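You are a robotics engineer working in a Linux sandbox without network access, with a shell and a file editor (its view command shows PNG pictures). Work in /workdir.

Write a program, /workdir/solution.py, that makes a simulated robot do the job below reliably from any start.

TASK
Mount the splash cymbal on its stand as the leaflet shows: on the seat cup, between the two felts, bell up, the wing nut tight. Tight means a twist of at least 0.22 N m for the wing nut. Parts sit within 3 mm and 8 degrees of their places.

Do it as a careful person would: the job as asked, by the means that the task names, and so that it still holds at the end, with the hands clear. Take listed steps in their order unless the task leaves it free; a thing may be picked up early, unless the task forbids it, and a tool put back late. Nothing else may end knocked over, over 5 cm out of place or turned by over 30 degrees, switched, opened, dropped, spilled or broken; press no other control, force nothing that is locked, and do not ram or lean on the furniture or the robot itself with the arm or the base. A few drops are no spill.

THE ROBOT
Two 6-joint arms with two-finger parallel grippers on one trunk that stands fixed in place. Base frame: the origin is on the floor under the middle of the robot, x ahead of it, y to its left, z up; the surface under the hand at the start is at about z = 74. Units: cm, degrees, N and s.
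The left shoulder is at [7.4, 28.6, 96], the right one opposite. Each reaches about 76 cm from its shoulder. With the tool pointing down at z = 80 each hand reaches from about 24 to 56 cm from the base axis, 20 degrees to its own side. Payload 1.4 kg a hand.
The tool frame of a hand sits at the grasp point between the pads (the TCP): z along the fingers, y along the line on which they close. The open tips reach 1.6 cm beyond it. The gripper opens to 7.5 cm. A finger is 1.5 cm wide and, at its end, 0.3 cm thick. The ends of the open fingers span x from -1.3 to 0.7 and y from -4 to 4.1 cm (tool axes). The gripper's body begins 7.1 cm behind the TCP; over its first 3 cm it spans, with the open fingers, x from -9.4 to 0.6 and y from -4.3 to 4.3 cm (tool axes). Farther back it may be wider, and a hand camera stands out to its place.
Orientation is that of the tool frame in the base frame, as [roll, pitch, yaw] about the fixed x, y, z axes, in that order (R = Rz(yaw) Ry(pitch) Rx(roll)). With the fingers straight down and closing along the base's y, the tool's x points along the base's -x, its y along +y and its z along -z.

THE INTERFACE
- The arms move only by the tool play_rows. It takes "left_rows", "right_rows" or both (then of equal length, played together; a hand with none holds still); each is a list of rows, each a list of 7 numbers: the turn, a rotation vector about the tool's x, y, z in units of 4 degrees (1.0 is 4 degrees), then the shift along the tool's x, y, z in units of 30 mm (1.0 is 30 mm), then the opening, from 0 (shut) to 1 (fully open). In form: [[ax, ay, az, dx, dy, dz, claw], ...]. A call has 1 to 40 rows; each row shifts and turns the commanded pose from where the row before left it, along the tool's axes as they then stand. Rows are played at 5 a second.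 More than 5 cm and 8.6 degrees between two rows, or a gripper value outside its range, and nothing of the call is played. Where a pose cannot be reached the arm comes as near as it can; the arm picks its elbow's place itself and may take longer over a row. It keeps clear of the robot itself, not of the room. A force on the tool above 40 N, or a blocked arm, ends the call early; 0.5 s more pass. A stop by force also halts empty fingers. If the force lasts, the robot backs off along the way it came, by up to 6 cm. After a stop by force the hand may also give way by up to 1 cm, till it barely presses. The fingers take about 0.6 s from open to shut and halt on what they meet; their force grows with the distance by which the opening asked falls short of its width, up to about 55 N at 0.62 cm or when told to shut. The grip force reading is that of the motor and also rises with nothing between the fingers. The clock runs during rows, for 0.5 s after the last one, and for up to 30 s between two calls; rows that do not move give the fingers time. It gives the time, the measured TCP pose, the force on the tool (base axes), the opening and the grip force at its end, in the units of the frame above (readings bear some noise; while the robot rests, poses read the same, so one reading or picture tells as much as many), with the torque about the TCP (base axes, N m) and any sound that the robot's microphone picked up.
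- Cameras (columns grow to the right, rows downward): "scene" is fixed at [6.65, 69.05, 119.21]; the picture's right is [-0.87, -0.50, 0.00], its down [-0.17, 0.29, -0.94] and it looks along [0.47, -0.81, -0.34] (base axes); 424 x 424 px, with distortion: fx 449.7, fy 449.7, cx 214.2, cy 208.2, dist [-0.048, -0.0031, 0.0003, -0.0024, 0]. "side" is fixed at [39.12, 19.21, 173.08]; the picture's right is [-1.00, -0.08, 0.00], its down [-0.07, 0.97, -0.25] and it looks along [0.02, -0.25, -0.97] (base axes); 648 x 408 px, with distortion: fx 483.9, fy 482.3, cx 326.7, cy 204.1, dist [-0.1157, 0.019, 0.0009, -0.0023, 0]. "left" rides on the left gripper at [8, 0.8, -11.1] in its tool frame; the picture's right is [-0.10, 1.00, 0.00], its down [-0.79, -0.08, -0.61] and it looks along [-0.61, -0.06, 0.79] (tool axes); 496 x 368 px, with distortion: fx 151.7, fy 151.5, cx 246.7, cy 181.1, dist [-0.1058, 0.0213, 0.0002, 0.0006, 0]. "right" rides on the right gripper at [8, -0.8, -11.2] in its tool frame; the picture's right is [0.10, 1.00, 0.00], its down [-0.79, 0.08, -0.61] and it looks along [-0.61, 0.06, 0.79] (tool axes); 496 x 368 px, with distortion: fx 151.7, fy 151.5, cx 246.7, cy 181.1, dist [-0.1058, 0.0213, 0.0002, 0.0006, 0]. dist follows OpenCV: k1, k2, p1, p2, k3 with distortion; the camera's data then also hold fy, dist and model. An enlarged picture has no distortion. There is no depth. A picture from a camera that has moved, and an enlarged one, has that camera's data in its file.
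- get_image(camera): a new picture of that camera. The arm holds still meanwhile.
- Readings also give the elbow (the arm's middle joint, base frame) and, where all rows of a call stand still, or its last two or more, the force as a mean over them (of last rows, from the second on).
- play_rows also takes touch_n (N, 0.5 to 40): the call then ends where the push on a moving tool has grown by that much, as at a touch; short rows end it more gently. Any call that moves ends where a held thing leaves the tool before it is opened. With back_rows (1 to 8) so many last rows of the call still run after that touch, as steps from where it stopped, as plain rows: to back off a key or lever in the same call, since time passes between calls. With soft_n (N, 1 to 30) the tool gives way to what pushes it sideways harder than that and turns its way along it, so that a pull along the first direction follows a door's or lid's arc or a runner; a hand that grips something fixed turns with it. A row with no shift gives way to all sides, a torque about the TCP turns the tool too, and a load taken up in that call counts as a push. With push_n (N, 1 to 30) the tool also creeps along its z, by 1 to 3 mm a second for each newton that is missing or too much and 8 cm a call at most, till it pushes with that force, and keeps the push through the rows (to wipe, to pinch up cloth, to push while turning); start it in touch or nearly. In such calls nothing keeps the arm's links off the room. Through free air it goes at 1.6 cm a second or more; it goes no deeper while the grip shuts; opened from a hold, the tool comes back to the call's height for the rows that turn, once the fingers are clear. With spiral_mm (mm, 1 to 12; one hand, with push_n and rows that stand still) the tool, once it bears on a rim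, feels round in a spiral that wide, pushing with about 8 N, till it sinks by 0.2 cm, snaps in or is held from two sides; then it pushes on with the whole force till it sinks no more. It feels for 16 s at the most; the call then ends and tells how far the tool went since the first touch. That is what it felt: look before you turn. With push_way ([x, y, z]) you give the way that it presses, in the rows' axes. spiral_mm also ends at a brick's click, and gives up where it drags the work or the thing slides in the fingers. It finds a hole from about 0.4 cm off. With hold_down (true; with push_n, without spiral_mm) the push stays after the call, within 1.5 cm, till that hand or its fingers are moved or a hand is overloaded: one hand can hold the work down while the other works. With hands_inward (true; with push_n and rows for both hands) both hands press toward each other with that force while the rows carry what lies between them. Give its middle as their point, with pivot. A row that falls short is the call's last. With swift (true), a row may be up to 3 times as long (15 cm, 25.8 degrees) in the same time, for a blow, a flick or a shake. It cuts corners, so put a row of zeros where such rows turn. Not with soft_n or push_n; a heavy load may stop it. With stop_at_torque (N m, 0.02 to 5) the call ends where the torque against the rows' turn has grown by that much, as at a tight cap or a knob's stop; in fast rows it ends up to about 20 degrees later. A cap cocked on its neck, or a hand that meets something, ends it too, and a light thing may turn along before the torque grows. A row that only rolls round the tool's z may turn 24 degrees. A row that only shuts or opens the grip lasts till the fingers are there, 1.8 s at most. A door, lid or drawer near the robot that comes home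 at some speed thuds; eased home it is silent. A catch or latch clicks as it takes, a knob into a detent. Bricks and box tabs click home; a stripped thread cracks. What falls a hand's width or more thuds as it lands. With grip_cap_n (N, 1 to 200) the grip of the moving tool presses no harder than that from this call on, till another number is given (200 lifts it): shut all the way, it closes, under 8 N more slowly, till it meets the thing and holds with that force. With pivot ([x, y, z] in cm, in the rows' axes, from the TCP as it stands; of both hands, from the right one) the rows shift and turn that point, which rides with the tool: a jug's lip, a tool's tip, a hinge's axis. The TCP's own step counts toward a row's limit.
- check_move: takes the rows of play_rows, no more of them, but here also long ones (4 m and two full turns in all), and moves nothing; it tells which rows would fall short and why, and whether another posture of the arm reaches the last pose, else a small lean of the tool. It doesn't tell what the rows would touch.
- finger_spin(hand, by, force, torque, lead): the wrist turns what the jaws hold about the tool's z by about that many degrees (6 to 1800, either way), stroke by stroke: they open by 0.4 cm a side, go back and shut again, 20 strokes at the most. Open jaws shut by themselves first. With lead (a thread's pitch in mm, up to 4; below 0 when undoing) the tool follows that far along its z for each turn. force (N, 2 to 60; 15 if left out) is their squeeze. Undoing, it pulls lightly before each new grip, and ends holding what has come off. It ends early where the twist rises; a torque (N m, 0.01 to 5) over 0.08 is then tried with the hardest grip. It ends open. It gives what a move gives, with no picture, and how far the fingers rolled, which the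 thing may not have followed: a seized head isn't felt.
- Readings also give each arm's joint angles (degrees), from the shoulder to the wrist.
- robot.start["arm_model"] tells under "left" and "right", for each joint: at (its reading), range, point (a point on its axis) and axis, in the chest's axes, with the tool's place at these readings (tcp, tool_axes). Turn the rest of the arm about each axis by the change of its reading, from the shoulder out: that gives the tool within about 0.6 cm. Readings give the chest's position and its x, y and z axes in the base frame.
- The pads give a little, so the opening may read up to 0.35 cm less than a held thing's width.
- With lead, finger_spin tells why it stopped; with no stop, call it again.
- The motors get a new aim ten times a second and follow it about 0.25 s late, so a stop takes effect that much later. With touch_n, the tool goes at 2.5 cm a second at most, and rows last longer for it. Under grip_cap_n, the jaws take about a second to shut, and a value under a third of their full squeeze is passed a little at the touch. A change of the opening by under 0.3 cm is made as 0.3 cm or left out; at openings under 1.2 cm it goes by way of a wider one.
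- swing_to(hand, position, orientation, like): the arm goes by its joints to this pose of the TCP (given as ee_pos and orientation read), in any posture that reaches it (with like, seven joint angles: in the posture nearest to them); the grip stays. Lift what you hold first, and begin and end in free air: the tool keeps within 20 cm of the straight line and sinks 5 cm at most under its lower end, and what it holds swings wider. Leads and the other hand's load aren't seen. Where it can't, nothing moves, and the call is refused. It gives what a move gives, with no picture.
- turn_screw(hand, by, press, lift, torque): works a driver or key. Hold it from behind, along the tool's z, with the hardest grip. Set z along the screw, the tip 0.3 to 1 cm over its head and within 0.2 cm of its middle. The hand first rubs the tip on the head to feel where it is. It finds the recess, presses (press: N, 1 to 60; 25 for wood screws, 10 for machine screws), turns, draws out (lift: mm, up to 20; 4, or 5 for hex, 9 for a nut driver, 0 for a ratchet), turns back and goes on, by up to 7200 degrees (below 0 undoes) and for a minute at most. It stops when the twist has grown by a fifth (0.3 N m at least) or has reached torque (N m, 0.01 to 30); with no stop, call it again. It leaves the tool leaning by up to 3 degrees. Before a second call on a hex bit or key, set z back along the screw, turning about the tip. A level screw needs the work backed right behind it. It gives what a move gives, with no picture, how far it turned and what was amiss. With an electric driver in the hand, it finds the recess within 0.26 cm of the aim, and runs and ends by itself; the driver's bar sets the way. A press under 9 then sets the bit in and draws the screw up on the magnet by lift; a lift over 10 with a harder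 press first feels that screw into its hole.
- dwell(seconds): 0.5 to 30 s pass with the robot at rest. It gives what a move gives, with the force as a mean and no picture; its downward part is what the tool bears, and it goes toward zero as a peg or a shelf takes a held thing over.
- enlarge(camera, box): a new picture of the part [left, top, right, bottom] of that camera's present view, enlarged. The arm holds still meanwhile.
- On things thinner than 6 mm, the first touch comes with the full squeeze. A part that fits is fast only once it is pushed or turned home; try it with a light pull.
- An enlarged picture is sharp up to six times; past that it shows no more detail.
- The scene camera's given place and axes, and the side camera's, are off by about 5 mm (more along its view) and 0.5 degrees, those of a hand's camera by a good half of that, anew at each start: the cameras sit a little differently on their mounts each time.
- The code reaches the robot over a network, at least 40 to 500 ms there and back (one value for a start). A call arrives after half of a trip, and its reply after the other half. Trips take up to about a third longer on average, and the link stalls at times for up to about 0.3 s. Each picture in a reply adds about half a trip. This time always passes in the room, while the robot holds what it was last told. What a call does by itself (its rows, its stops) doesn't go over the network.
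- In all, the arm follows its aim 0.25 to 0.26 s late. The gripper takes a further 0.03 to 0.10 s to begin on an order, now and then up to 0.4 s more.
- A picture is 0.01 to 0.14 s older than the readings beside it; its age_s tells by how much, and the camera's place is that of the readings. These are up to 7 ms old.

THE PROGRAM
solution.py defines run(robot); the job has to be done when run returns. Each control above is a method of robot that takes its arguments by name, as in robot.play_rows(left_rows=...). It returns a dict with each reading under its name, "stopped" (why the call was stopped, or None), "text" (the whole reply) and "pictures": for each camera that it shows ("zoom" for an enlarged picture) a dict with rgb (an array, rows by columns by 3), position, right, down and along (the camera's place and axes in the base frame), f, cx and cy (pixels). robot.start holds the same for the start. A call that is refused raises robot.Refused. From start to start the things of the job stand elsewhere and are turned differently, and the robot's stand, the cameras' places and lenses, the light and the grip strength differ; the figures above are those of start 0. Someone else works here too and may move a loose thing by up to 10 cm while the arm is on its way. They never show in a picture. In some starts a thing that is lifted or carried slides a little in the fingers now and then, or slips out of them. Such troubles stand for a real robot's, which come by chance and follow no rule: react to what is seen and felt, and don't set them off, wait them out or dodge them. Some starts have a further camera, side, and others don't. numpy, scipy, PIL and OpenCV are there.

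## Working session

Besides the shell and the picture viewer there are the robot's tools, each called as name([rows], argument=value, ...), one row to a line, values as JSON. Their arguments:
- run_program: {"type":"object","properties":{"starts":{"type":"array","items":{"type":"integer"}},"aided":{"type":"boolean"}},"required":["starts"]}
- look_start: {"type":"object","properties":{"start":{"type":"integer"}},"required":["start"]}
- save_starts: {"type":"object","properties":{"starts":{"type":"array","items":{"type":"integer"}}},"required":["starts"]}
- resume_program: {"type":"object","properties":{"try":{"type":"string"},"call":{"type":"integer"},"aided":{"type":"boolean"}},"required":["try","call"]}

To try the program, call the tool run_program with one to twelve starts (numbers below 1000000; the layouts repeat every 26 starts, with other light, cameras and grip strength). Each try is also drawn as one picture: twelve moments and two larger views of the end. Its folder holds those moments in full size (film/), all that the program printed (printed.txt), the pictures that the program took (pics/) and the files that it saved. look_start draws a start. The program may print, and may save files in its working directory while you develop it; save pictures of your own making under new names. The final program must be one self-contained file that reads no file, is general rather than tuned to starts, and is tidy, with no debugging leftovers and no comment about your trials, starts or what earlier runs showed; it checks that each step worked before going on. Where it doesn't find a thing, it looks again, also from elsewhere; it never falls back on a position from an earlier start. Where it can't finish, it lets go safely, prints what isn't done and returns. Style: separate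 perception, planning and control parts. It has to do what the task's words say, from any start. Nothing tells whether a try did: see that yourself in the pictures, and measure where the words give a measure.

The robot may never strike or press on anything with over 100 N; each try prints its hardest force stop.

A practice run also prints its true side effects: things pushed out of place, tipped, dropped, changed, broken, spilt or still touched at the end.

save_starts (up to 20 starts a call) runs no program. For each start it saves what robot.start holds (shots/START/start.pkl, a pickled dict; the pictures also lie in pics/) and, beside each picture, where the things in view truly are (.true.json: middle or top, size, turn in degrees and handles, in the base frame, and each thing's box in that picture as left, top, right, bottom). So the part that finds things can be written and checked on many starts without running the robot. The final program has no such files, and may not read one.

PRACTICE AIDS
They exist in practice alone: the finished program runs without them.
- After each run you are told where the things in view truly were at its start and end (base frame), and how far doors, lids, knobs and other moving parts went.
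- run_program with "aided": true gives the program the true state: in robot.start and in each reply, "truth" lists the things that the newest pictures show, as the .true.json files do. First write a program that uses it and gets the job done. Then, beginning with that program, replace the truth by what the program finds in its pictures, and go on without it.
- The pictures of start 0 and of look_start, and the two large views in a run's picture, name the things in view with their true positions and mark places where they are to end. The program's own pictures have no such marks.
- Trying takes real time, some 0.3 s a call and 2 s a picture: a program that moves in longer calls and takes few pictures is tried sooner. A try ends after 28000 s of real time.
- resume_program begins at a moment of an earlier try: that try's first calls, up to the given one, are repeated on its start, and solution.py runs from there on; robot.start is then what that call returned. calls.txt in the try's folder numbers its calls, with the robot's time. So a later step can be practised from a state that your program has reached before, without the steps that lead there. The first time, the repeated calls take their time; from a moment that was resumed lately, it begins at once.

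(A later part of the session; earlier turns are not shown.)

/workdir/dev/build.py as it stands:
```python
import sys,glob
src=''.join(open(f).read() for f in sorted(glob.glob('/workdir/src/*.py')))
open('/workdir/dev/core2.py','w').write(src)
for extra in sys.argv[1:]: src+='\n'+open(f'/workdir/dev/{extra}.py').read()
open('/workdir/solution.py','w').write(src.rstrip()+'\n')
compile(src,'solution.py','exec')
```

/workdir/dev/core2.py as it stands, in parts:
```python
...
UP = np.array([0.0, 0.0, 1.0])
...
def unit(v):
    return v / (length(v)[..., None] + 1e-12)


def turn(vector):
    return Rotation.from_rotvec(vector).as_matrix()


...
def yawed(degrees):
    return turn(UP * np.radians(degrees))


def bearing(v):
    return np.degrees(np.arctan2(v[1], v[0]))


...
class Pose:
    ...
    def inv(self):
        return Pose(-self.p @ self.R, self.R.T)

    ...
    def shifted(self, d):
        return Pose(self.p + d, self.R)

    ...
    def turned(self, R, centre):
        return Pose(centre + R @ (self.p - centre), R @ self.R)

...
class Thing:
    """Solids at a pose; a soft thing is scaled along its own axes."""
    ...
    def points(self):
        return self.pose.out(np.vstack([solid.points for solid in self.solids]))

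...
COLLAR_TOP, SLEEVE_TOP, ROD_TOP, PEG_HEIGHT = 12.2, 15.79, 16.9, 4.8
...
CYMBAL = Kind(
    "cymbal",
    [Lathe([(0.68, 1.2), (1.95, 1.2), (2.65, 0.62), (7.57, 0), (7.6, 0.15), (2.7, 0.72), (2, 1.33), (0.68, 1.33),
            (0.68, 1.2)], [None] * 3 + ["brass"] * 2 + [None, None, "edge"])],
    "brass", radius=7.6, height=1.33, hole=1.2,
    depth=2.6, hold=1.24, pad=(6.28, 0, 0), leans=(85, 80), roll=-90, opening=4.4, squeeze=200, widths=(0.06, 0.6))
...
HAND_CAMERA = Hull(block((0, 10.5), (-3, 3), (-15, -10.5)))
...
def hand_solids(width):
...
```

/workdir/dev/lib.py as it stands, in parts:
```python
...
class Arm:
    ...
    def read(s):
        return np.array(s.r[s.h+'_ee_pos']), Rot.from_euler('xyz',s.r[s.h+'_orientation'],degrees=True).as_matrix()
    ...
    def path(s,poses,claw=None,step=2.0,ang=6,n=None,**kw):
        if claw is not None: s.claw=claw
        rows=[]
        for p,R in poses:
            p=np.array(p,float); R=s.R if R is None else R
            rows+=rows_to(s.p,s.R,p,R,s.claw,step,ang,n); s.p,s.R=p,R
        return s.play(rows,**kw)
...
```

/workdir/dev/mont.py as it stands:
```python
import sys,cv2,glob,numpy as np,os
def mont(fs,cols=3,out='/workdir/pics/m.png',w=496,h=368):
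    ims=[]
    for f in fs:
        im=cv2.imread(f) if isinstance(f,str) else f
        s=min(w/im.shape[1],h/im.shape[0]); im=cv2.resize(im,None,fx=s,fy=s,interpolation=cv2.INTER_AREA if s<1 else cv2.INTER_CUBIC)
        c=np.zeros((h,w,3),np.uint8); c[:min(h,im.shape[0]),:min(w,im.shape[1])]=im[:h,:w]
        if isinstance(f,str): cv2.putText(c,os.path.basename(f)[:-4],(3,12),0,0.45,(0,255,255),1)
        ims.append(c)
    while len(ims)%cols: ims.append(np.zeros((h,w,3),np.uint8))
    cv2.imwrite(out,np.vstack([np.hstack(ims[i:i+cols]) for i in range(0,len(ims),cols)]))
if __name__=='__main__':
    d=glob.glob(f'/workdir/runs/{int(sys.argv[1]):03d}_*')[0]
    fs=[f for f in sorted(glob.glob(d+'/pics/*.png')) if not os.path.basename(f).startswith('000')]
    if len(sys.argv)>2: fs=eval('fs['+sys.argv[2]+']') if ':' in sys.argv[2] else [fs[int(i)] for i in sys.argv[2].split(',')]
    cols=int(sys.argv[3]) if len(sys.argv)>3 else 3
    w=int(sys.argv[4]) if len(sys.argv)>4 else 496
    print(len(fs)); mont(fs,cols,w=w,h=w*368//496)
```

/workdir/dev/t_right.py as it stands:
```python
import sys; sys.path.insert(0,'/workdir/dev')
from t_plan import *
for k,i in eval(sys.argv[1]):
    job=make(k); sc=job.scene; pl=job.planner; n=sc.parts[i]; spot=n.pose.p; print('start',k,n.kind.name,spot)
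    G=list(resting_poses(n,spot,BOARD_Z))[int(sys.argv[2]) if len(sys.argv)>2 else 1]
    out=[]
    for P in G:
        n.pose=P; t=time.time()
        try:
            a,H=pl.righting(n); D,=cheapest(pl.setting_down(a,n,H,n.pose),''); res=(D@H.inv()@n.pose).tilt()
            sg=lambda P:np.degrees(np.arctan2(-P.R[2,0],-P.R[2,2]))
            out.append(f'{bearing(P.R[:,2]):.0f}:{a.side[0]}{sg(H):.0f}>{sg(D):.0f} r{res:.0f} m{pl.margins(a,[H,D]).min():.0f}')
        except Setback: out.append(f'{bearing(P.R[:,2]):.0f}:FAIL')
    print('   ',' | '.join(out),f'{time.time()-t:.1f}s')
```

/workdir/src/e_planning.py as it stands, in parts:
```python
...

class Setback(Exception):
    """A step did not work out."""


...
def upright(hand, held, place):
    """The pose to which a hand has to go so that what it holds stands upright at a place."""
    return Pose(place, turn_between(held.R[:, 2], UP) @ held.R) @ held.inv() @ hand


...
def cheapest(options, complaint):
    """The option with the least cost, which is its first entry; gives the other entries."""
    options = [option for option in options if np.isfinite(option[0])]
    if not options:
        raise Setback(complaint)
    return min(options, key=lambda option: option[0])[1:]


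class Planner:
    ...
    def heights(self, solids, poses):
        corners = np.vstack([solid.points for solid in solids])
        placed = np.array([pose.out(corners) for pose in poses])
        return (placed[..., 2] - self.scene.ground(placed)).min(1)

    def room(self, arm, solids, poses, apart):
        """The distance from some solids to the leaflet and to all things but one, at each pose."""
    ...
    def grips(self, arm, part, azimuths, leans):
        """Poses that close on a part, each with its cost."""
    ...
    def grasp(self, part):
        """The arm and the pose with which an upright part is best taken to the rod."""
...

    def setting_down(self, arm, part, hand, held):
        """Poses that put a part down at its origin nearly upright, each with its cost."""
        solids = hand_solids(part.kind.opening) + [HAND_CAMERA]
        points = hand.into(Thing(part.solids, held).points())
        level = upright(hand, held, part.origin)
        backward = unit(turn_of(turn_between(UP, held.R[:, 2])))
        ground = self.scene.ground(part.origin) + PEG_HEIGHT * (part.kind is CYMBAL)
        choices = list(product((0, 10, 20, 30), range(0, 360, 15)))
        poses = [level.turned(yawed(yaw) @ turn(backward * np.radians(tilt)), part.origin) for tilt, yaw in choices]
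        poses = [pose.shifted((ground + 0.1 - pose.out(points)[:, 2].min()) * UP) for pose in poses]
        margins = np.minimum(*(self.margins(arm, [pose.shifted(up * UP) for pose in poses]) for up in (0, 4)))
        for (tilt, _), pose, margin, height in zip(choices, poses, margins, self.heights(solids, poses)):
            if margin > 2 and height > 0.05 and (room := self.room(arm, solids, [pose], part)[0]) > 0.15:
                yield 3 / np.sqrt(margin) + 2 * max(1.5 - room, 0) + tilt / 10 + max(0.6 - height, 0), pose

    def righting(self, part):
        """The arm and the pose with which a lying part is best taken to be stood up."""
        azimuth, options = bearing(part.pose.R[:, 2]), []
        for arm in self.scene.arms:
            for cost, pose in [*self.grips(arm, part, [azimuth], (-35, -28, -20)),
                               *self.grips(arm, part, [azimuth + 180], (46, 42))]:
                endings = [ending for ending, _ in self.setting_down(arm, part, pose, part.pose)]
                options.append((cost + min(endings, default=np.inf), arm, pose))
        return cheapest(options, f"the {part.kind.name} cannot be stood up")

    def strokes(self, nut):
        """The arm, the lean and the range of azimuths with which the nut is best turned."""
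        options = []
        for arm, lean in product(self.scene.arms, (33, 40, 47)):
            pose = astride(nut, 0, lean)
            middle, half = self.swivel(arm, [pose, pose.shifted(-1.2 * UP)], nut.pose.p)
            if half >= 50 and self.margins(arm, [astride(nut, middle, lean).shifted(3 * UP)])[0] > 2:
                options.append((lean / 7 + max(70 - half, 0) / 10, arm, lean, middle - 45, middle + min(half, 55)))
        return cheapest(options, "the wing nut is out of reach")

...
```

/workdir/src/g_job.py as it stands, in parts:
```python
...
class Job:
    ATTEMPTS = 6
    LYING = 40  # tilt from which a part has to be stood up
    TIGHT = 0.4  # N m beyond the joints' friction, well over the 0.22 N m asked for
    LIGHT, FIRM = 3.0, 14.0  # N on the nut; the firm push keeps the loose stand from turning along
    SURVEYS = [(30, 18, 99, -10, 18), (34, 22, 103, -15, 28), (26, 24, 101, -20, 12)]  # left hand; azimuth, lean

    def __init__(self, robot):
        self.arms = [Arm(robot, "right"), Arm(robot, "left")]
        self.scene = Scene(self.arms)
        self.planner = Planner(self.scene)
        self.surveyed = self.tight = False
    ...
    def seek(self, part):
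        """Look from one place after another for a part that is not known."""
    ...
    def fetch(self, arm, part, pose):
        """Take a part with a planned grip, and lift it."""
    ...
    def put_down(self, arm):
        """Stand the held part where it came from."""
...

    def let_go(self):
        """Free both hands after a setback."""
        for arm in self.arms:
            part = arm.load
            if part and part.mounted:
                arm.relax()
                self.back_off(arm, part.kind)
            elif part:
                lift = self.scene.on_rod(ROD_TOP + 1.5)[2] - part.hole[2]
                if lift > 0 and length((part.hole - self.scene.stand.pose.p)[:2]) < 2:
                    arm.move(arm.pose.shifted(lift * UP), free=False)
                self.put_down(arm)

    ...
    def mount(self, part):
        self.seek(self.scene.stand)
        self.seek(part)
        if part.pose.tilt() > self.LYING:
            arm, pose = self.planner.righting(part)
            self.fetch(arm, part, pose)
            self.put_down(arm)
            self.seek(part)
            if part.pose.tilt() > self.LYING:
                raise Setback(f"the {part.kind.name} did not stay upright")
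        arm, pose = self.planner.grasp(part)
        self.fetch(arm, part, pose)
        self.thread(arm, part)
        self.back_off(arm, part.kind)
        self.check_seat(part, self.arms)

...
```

```bash
cd /workdir; python3 - <<'E'
p='/workdir/src/e_planning.py'; s=open(p).read()
a=s.index('    def setting_down('); b=s.index('    def strokes(')
s=s[:a]+'''    def setting_down(self, arm, part, hand, held):
        """Poses that put a part down at its origin, each with its cost.

        A part that leans a little falls upright by itself. One that cannot be stood up at once
        is laid with its top toward the robot, from where it can.
        """
        solids = hand_solids(part.kind.opening) + [HAND_CAMERA]
        level, leaning_axis = upright(hand, held, part.origin), unit(np.cross(UP, held.R[:, 2]))
        ground = self.scene.ground(part.origin) + PEG_HEIGHT * (part.kind is CYMBAL)
        outward = unit((part.origin - arm.chain.points[0]) * [1, 1, 0])
        poses, costs = [], []
        for tilt, yaw in product((0, 10, 20, 30, held.tilt()), range(0, 360, 15)):
            pose = level.turned(yawed(yaw) @ turn(leaning_axis * np.radians(tilt)), part.origin)
            placed = Thing(part.solids, pose @ hand.inv() @ held)
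            poses.append(pose.shifted((ground + 0.1 - placed.points()[:, 2].min()) * UP))
            costs.append(tilt / 10 + (tilt > LYING) * 4 * (1 + placed.pose.R[:, 2] @ outward))
        margins = np.minimum(*(self.margins(arm, [pose.shifted(up * UP) for pose in poses]) for up in (0, 4)))
        for pose, cost, margin, height in zip(poses, costs, margins, self.heights(solids, poses)):
            if margin > 2 and height > 0.05 and (room := self.room(arm, solids, [pose], part)[0]) > 0.15:
                yield cost + 3 / np.sqrt(margin) + 2 * max(1.5 - room, 0) + 3 * max(0.8 - height, 0), pose

    def righting(self, part):
        """The arm and the pose with which a lying part is best taken to be stood up."""
        azimuth, options = bearing(part.pose.R[:, 2]), []
        for arm in self.scene.arms:
            for cost, pose in [*self.grips(arm, part, [azimuth], (-35, -28, -20, 25)),
                               *self.grips(arm, part, [azimuth + 180], (46, 42))]:
                endings = [ending for ending, _ in self.setting_down(arm, part, pose, part.pose)]
                options.append((cost + min(endings, default=np.inf), arm, pose))
        return cheapest(options, f"the {part.kind.name} cannot be stood up")

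'''+s[b:]
s=s.replace('''class Setback(Exception):''','''LYING = 40  # the tilt from which a part has to be stood up


class Setback(Exception):''')
open(p,'w').write(s)
p='/workdir/src/g_job.py'; s=open(p).read()
s=s.replace("    LYING = 40  # tilt from which a part has to be stood up\n","")
a=s.index("        if part.pose.tilt() > self.LYING:"); b=s.index("        arm, pose = self.planner.grasp(part)")
s=s[:a]+'''        self.stand_up(part)
'''+s[b:]
s=s.replace('''    def let_go(self):''','''    def stand_up(self, part):
        for _ in range(3):
            if part.pose.tilt() < LYING:
                return
            arm, pose = self.planner.righting(part)
            self.fetch(arm, part, pose)
            self.put_down(arm)
            self.seek(part)
        if part.pose.tilt() > LYING:
            raise Setback(f"the {part.kind.name} does not stay upright")

    def let_go(self):''')
open(p,'w').write(s)
E
python3 dev/build.py dbg; time python3 dev/t_right.py "[(11,4),(12,4),(12,0),(12,1)]"
```

```text
start 11 wing nut [ 45.  -29.   74.9]
    -90:r-35>55 r0 m38 | -70:r-35>55 r0 m16 | -50:r-20>50 r20 m19 | -30:r-20>50 r20 m9 | -10:r25>25 r90 m5 | 10:r25>25 r90 m16 | 30:r25>25 r90 m8 | 50:r-20>50 r20 m17 | 70:r-20>50 r20 m29 | 90:r-28>52 r10 m39 | 110:r42>-48 r0 m34 | 130:r42>-48 r0 m33 | 150:r42>-48 r0 m40 | 170:r42>-48 r0 m34 | -170:r42>-48 r0 m33 | -150:r42>-48 r0 m39 | -130:r42>-48 r0 m41 | -110:r42>-48 r0 m33 0.7s
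start 12 wing nut [ 42.8 -15.2  74.9]
    -90:r-35>55 r0 m28 | -70:r-35>55 r0 m38 | -50:r25>25 r90 m6 | -30:r-20>50 r20 m18 | -10:r25>25 r90 m11 | 10:r25>25 r90 m6 | 30:r25>25 r90 m17 | 50:r25>25 r90 m11 | 70:l42>-38 r10 m8 | 90:r-35>55 r0 m11 | 110:r-35>55 r0 m33 | 130:r46>-44 r0 m23 | 150:r42>-48 r0 m31 | 170:r42>-48 r0 m39 | -170:r42>-48 r0 m24 | -150:r42>-48 r0 m31 | -130:r42>-48 r0 m39 | -110:r42>-48 r0 m24 0.4s
start 12 seat cup [40.5 -5.5 74.9]
    -90:r42>-48 r0 m38 | -70:r42>-48 r0 m30 | -50:r42>-48 r0 m5 | -30:r-20>50 r20 m17 | -10:r25>25 r90 m10 | 10:r25>25 r90 m5 | 30:r25>25 r90 m4 | 50:l42>-48 r0 m20 | 70:r25>25 r90 m5 | 90:l42>-48 r0 m35 | 110:l42>-48 r0 m20 | 130:l42>-48 r0 m28 | 150:r46>-44 r0 m40 | 170:r42>-48 r0 m39 | -170:r42>-48 r0 m32 | -150:r42>-48 r0 m38 | -130:r42>-48 r0 m39 | -110:r42>-48 r0 m32 0.4s
start 12 felt [50.3 -7.1 74.9]
    -90:r46>-24 r20 m28 | -70:r-20>50 r20 m28 | -50:r25>25 r90 m11 | -30:r25>25 r90 m22 | -10:r25>25 r90 m16 | 10:r25>25 r90 m11 | 30:r25>25 r90 m22 | 50:r25>25 r90 m16 | 70:r25>25 r90 m11 | 90:l42>-28 r20 m13 | 110:r25>25 r90 m16 | 130:r42>-28 r20 m24 | 150:r46>-24 r20 m28 | 170:r46>-24 r20 m29 | -170:r42>-28 r20 m24 | -150:r46>-24 r20 m28 | -130:r46>-24 r20 m29 | -110:r46>-24 r20 m23 0.3s
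real	0m34.638s
user	0m34.696s
sys	0m0.060s
```

run_program(starts=[1], aided=true)

```text
start 1: the program ran to its end; ended at 554 s after 442 calls; force stops 0; side effects: none; picture: runs/020_start1/film.png
truly, at the start (base frame, cm): seat cup middle [45.5, -15.5, 76.7], turned -90.0 degrees; cymbal felt middle [55.1, -17.3, 75.5], turned 28.0 degrees; splash cymbal middle [50.0, 15.0, 80.4], turned -90.0 degrees; cymbal felt middle [54.0, -24.0, 75.5], turned -90.0 degrees; wing nut middle [45.0, -24.0, 76.1], turned -65.0 degrees; cymbal stand middle [50.0, -3.0, 83.3], turned -90.0 degrees; grey parts board middle [50.0, -3.0, 77.8], turned -90.0 degrees
truly, at the end (base frame, cm): seat cup middle [50.0, -2.8, 88.9], turned -112.0 degrees; cymbal felt middle [50.0, -2.8, 88.6], turned 37.0 degrees; splash cymbal middle [50.1, -2.8, 88.7], turned -66.0 degrees; cymbal felt middle [50.1, -2.8, 90.0], turned -65.0 degrees; wing nut middle [50.0, -2.9, 92.6], turned -110.0 degrees; address label middle [46.3, 64.0, 81.5], turned -90.0 degrees; label feeder middle [50.6, 64.0, 77.7], turned -90.0 degrees
 16.2  76.09] t1 y-0 | truth [50.0, -2.9, 92.6] y-110.0 t0
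#326 find wing nut r False 0.31 [51.23 14.46 76.1 ] t0 y71 | truth [50.0, -2.9, 92.6] y-110.0 t0
#332 find wing nut l False 0.33 [ 27.73 -28.57  74.96] t90 y-98 | truth [50.0, -2.9, 92.6] y-110.0 t0
#338 find wing nut r False 0.24 [49.59 14.22 75.82] t90 y-143 | truth [50.0, -2.9, 92.6] y-110.0 t0
#344 find wing nut l False 0.25 [49.81 16.2  75.86] t90 y-162 | truth [50.0, -2.9, 92.6] y-110.0 t0
Setback: the wing nut was not found.
#350 find wing nut l False 0.36 [55.47 14.99 75.82] t89 y-3 | truth [50.0, -2.9, 92.6] y-110.0 t0
#355 find wing nut r False 0.29 [50.51 13.43 76.08] t0 y54 | truth [50.0, -2.9, 92.6] y-110.0 t0
#361 find wing nut l False 0.09 [ 28.42 -43.7   74.89] t90 y139 | truth [50.0, -2.9, 92.6] y-110.0 t0
#364 find wing nut r False 0.27 [51.24 14.48 76.08] t0 y71 | truth [50.0, -2.9, 92.6] y-110.0 t0
#370 find wing nut l False 0.21 [25.85 38.24 75.19] t3 y91 | truth [50.0, -2.9, 92.6] y-110.0 t0
#376 find wing nut r False 0.37 [56.55 20.64 75.79] t90 y-168 | truth [50.0, -2.9, 92.6] y-110.0 t0
Setback: the wing nut was not found.
#382 find wing nut l False 0.26 [49.09 16.23 76.09] t0 y-0 | truth [50.0, -2.9, 92.6] y-110.0 t0
#388 find wing nut r False 0.31 [52.31 20.5  75.78] t90 y-122 | truth [50.0, -2.9, 92.6] y-110.0 t0
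#394 find wing nut l False 0.07 [ 28.46 -44.57  74.89] t90 y139 | truth [50.0, -2.9, 92.6] y-110.0 t0
#397 find wing nut r False 0.29 [50.39 14.33 76.11] t0 y50 | truth [50.0, -2.9, 92.6] y-110.0 t0
#403 find wing nut l False 0.24 [49.72 15.07 75.78] t90 y24 | truth [50.0, -2.9, 92.6] y-110.0 t0
#409 find wing nut r False 0.45 [56.34 20.93 75.78] t90 y78 | truth [50.0, -2.9, 92.6] y-110.0 t0
Setback: the wing nut was not found.
#414 find wing nut l False 0.21 [49.07 16.2  76.07] t0 y-1 | truth [50.0, -2.9, 92.6] y-110.0 t0
#419 find wing nut r False 0.39 [25.92 31.12 75.2 ] t0 y88 | truth [50.0, -2.9, 92.6] y-110.0 t0
#424 find wing nut l False 0.16 [ 28.17 -24.09  74.9 ] t90 y139 | truth [50.0, -2.9, 92.6] y-110.0 t0
#427 find wing nut r False 0.31 [51.91 16.35 75.81] t91 y71 | truth [50.0, -2.9, 92.6] y-110.0 t0
#433 find wing nut l False 0.20 [50.14 15.1  75.84] t90 y138 | truth [50.0, -2.9, 92.6] y-110.0 t0
#439 find wing nut r False 0.38 [56.6  20.63 75.81] t89 y-173 | truth [50.0, -2.9, 92.6] y-110.0 t0
Setback: the wing nut was not found.
Stopped: the wing nut was not found.
Not done: the wing nut is not mounted, the wing nut is not tight.
#441 end 554.0
```

```bash
cd /workdir; head -75 runs/020_start1/printed.txt | cut -c1-210
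```

```text
saved 0 survey
#6 board True [50.5  -3.14 74.9 ] 0.7 0.88
#7 find cymbal l True 0.99 [50.34 15.08 80.34] t1 y1 | truth [50.0, 15.0, 80.4] y-90.0 t0
#8 find stand r True 0.82 [50.74 -2.89 75.7 ] t0 y0 | truth [50.0, -3.0, 83.3] y-90.0 t0
#9 find seat cup r True 1.00 [ 46.17 -15.65  76.68] t0 y-5 | truth [45.5, -15.5, 76.7] y-90.0 t0
#10 find felt r True 0.97 [ 54.91 -24.03  75.48] t1 y1 | truth [54.0, -24.0, 75.5] y-90.0 t0
#11 find felt r True 0.96 [ 55.97 -17.28  75.49] t1 y-0 | truth [55.1, -17.3, 75.5] y28.0 t0
#12 find wing nut r True 0.72 [ 45.76 -24.18  76.1 ] t1 y117 | truth [45.0, -24.0, 76.1] y-65.0 t0
saved 12 mount0
#16 look r board 0.97 stand 0.96 d [0.05 0.48 0.38] [0.   0.8  0.06]
#17 confirm seat cup r az51 l32 True 1.00 [-0.08 -0.03  0.07] t0
#20 take True w 1.16 F [-0.3, 0.0, 0.8] off [-0.01 -0.03  0.1 ]
#25 look l board 0.98 stand 0.91 d [0.23 0.02 0.46] [-0.14 -0.29  0.22]
#27 gauge seat cup True 0.98 rod 0.88 hole [0.11 0.43 2.09] t0.3 y-25 d [ 0.12  0.18 -0.11] | truth [50.1, -2.6, 95.6] y-110.0 t0
#36 gauge seat cup True 0.99 rod 0.85 hole [ 0.07 -0.    0.71] t0.3 y-24 d [0.04 0.   0.06] | truth [50.1, -3.0, 94.2] y-110.0 t0
#38 lower False az31 l32 F [0.9, 0.8, 1.1] w 1.16
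#44 gauge seat cup True 1.00 rod 0.85 hole [0.32 0.15 2.02] t0.2 y-23 d [ 0.05 -0.09 -0.04] | truth [50.3, -2.8, 95.5] y-110.0 t0
#53 gauge seat cup True 0.99 rod 0.86 hole [0.04 0.07 0.95] t0.3 y-24 d [ 0.03  0.01 -0.02] | truth [50.0, -2.9, 94.4] y-110.0 t0
#65 gauge seat cup True 0.99 rod 0.85 hole [-0.04 -0.01 -4.61] t0.1 y-25 d [-0.04  0.01  0.01] | truth [50.0, -3.0, 89.0] y-110.0 t0
#65 lower True az31 l31 F [1.2, 0.9, 0.1] w 1.16
#71 gauge seat cup True 0.94 rod 0.89 hole [-0.04 -0.   -4.67] t0.1 y-25 d [-0.02 -0.01  0.03] | truth [50.0, -3.0, 88.9] y-110.0 t0
saved 71 mount1
#77 confirm felt r az30 l31 True 0.73 [-0.17 -0.08  0.02] t1
#81 take True w 3.13 F [1.1, -0.2, 1.6] off [ 0.15 -0.12  0.19]
#88 gauge felt True 0.64 rod 0.92 hole [-0.03 -0.06  2.17] t1.2 y29 d [ 0.06 -0.11 -0.06] | truth [50.0, -3.0, 94.5] y28.0 t1
#97 gauge felt True 0.67 rod 0.91 hole [-0.15  0.1   0.55] t0.2 y29 d [-0.02  0.12 -0.  ] | truth [49.9, -2.9, 92.9] y29.0 t0
#106 gauge felt True 0.67 rod 0.90 hole [-0.03  0.04  0.45] t0.2 y29 d [ 0.05 -0.04 -0.03] | truth [50.0, -3.0, 92.8] y29.0 t0
#113 gauge felt True 0.67 rod 0.91 hole [ 0.06  0.13 -0.85] t0.6 y28 d [-0.    0.04  0.05] | truth [50.1, -2.9, 91.5] y28.0 t1
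#113 lower True az30 l33 F [1.0, 0.6, 0.0] w 3.13
#119 gauge felt True 0.83 rod 0.87 hole [-0.07 -0.03 -3.77] t0.8 y26 d [-0.04  0.01  0.04] | truth [49.9, -3.0, 88.6] y35.0 t0
saved 119 mount2
#123 look l board 0.84 stand 0.00 d [ 0.46 -0.12  0.18] [-0.19 -0.17  0.46]
#124 confirm cymbal l az-59 l85 True 0.91 [-0.1  -0.3   0.03] t1
#131 take True w 0.14 F [0.4, 0.1, 0.4] off [-0.11 -0.02  0.03]
#141 gauge cymbal True 0.87 rod 0.71 hole [ 0.35 -0.28  1.69] t6.7 y24 d [ 0.19 -0.14  0.06] | truth [50.4, -3.2, 92.9] y-69.0 t7
#151 gauge cymbal True 0.96 rod 0.77 hole [-0.11 -0.12  0.57] t0.5 y23 d [-0.09 -0.07 -0.12] | truth [49.9, -3.1, 91.8] y-69.0 t0
#162 gauge cymbal True 0.97 rod 0.79 hole [0.03 0.09 0.59] t0.2 y23 d [0.07 0.09 0.  ] | truth [50.0, -2.9, 91.9] y-69.0 t0
#166 lower False az-38 l91 F [-1.2, 0.5, 0.8] w 0.14
#174 gauge cymbal True 0.96 rod 0.78 hole [ 0.15 -0.03  2.38] t5.3 y23 d [ 0.13  0.07 -0.09] | truth [50.1, -3.0, 93.7] y-68.0 t5
#185 gauge cymbal True 0.96 rod 0.78 hole [-0.01 -0.07  0.83] t0.2 y23 d [0.02 0.04 0.04] | truth [50.0, -3.1, 92.1] y-69.0 t0
#196 gauge cymbal True 0.96 rod 0.72 hole [-0.07 -0.08 -2.57] t0.2 y24 d [-0.05 -0.05 -0.  ] | truth [50.0, -3.1, 88.7] y-69.0 t0
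#196 lower True az-38 l89 F [-0.9, 1.2, -1.0] w 0.14
#201 look l board 1.00 stand 0.35 d [-0.07 -0.2   0.08] [-0.14  0.11 -0.15]
#205 gauge cymbal True 0.91 rod 0.77 hole [-0.17 -0.31 -2.46] t0.2 y24 d [-0.09 -0.24  0.15] | truth [49.9, -3.1, 88.7] y-68.0 t0
saved 205 mount3
#211 confirm felt r az10 l32 True 0.75 [-0.09 -0.03  0.03] t1
#216 take True w 3.31 F [0.7, -0.4, 0.3] off [ 0.16 -0.06  0.13]
#223 gauge felt True 0.74 rod 0.95 hole [0.25 0.01 2.35] t0.6 y32 d [ 0.1  -0.06  0.01] | truth [50.3, -3.0, 94.7] y-68.0 t0
#232 gauge felt True 0.76 rod 0.94 hole [-0.    0.06  0.59] t2.1 y56 d [-0.01  0.01  0.07] | truth [50.0, -2.9, 92.9] y-68.0 t0
#239 gauge felt True 0.71 rod 0.92 hole [-0.08  0.08 -1.08] t0.3 y56 d [-0.1   0.03 -0.01] | truth [50.0, -2.9, 91.2] y-68.0 t2
#239 lower True az35 l32 F [0.4, 0.3, 1.6] w 3.28
#245 gauge felt True 0.75 rod 0.93 hole [-0.05 -0.1  -2.42] t0.9 y57 d [-0.08 -0.13  0.03] | truth [50.0, -3.1, 90.0] y-68.0 t0
saved 245 fasten4
#251 confirm wing nut r az27 l39 True 0.83 [ 0.03 -0.02  0.06] t1
#254 take True w 4.47 F [-0.6, -0.5, 0.8] off [ 0.02  0.04 -0.05]
#258 look r board 0.53 stand 0.45 d [-0.05 -0.09  0.04] [-0.11  0.02  0.  ]
#261 gauge wing nut True 0.70 rod 0.75 hole [ 0.19 -0.14  2.14] t2.4 y176 d [-0.02 -0.   -0.13] | truth [50.2, -3.4, 95.0] y-3.0 t1
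#270 gauge wing nut True 0.79 rod 0.81 hole [ 0.17 -0.07  0.59] t0.2 y178 d [-0.05 -0.05 -0.02] | truth [50.2, -3.1, 93.5] y-3.0 t1
#279 gauge wing nut True 0.82 rod 0.84 hole [-0.03 -0.12  0.45] t0.2 y178 d [ 0.01 -0.14 -0.02] | truth [50.0, -3.2, 93.4] y-3.0 t2
#282 look r board 0.62 stand 0.38 d [0.04 0.03 0.05] [ 0.03 -0.05 -0.01]
#285 gauge wing nut True 0.83 rod 0.85 hole [ 0.08  0.07 -0.01] t0.5 y178 d [ 0.07 -0.05  0.06] | truth [50.1, -3.0, 92.9] y-3.0 t1
#285 lower True az86 l36 F [1.0, 0.0, 0.0] w 4.47
#295 screw r False az86 l36 -> az-24 l36 w 4.47 T [0.01 0.06 0.04 0.08 0.04 0.06 0.01 0.05 0.05] Fz 1.1 lat 5.7 [50.0, -3.0, 83.3] yaw-90.0 tilt0
#297 engage True [0.05]
Setback: the right arm does not reach a pose.
#302 look r board 1.00 stand 0.17 d [ 0.04 -0.04 -0.12] [-0.11 -0.01 -0.01]
#303 confirm wing nut r az-22 l39 True 0.87 [-0.01 -0.02 -0.01] t1
#309 take True w 4.47 F [0.8, 0.2, -0.6] off [-0.   -0.07  0.06]
   !! 310 ['stopped in row 8 (right hand): the held thing left the tool; the commanded pose is now the measured one']
Setback: the wing nut left the fingers.
#316 find wing nut r False 0.36 [55.31 20.85 76.09] t0 y80 | truth [50.0, -2.9, 92.6] y-110.0 t0
#322 find wing nut l False 0.25 [49.14 16.2  76.09] t1 y-0 | truth [50.0, -2.9, 92.6] y-110.0 t0
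#326 find wing nut r False 0.31 [51.23 14.46 76.1 ] t0 y71 | truth [50.0, -2.9, 92.6] y-110.0 t0
#332 find wing nut l False 0.33 [ 27.73 -28.57  74.96] t90 y-98 | truth [50.0, -2.9, 92.6] y-110.0 t0
#338 find wing nut r False 0.24 [49.59 14.22 75.82] t90 y-143 | truth [50.0, -2.9, 92.6] y-110.0 t0
```

```bash
cd /workdir; ls runs/020_start1/ov | grep look | head -12; python3 - <<'E'
import sys,glob; sys.path.insert(0,'dev')
from mont import mont
fs=sorted(glob.glob('runs/020_start1/ov/*look*'))[2:8]
mont(fs,2,w=900,h=668)
E
head -c 1500 runs/020_start1/calls.txt
```

```text
009_look.jpg
011_look.jpg
035_look.jpg
061_look.jpg
075_look.jpg
082_look.jpg
085_look.jpg
1 3.0 s play_rows
2 5.5 s play_rows
3 5.6 s get_image
4 5.8 s get_image
5 6.0 s enlarge
6 6.2 s enlarge
7 6.6 s enlarge
8 6.9 s enlarge
9 7.3 s enlarge
10 8.1 s enlarge
11 8.7 s enlarge
12 9.2 s enlarge
13 14.4 s play_rows
14 15.6 s play_rows
15 19.7 s play_rows
16 19.8 s get_image
17 20.1 s enlarge
18 22.0 s play_rows
19 23.4 s play_rows
20 25.9 s play_rows
21 28.1 s play_rows
22 32.1 s play_rows
23 34.4 s play_rows
24 34.5 s get_image
25 34.7 s get_image
26 35.0 s enlarge
27 35.1 s enlarge
28 36.7 s play_rows
29 37.9 s play_rows
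30 39.1 s play_rows
31 40.4 s play_rows
32 41.8 s play_rows
33 42.0 s get_image
34 42.2 s get_image
35 42.5 s enlarge
36 42.7 s enlarge
37 44.2 s play_rows
38 45.5 s play_rows
39 46.9 s play_rows
40 48.2 s play_rows
41 48.4 s get_image
42 48.6 s get_image
43 48.9 s enlarge
44 49.0 s enlarge
45 50.6 s play_rows
46 51.8 s play_rows
47 53.0 s play_rows
48 54.3 s play_rows
49 55.5 s play_rows
50 55.6 s get_image
51 55.9 s get_image
52 56.1 s enlarge
53 56.5 s enlarge
54 58.0 s play_rows
55 59.2 s play_rows
56 60.4 s play_rows
57 61.7 s play_rows
58 62.9 s play_rows
59 64.2 s play_rows
60 65.4 s play_rows
61 66.6 s play_rows
62 66.8 s get_image
63 67.0 s get_image
64 67.2 s enlarge
65 67.4 s enlarge
66 68.9 s play_rows
67 70.9 s play_rows
68 71.1 s get_image
69 71.3 s get_image
70 71.5 s enlarge
71 71.7 s enlarge
72 74.2 s play_rows
73 75.5 s play_rows
74 77.8 s play_rows
75 81.8 s play_rows
76 82.0 s get_image
77 82.2 s enlarge
78 84.0 s play_rows
79 85
```

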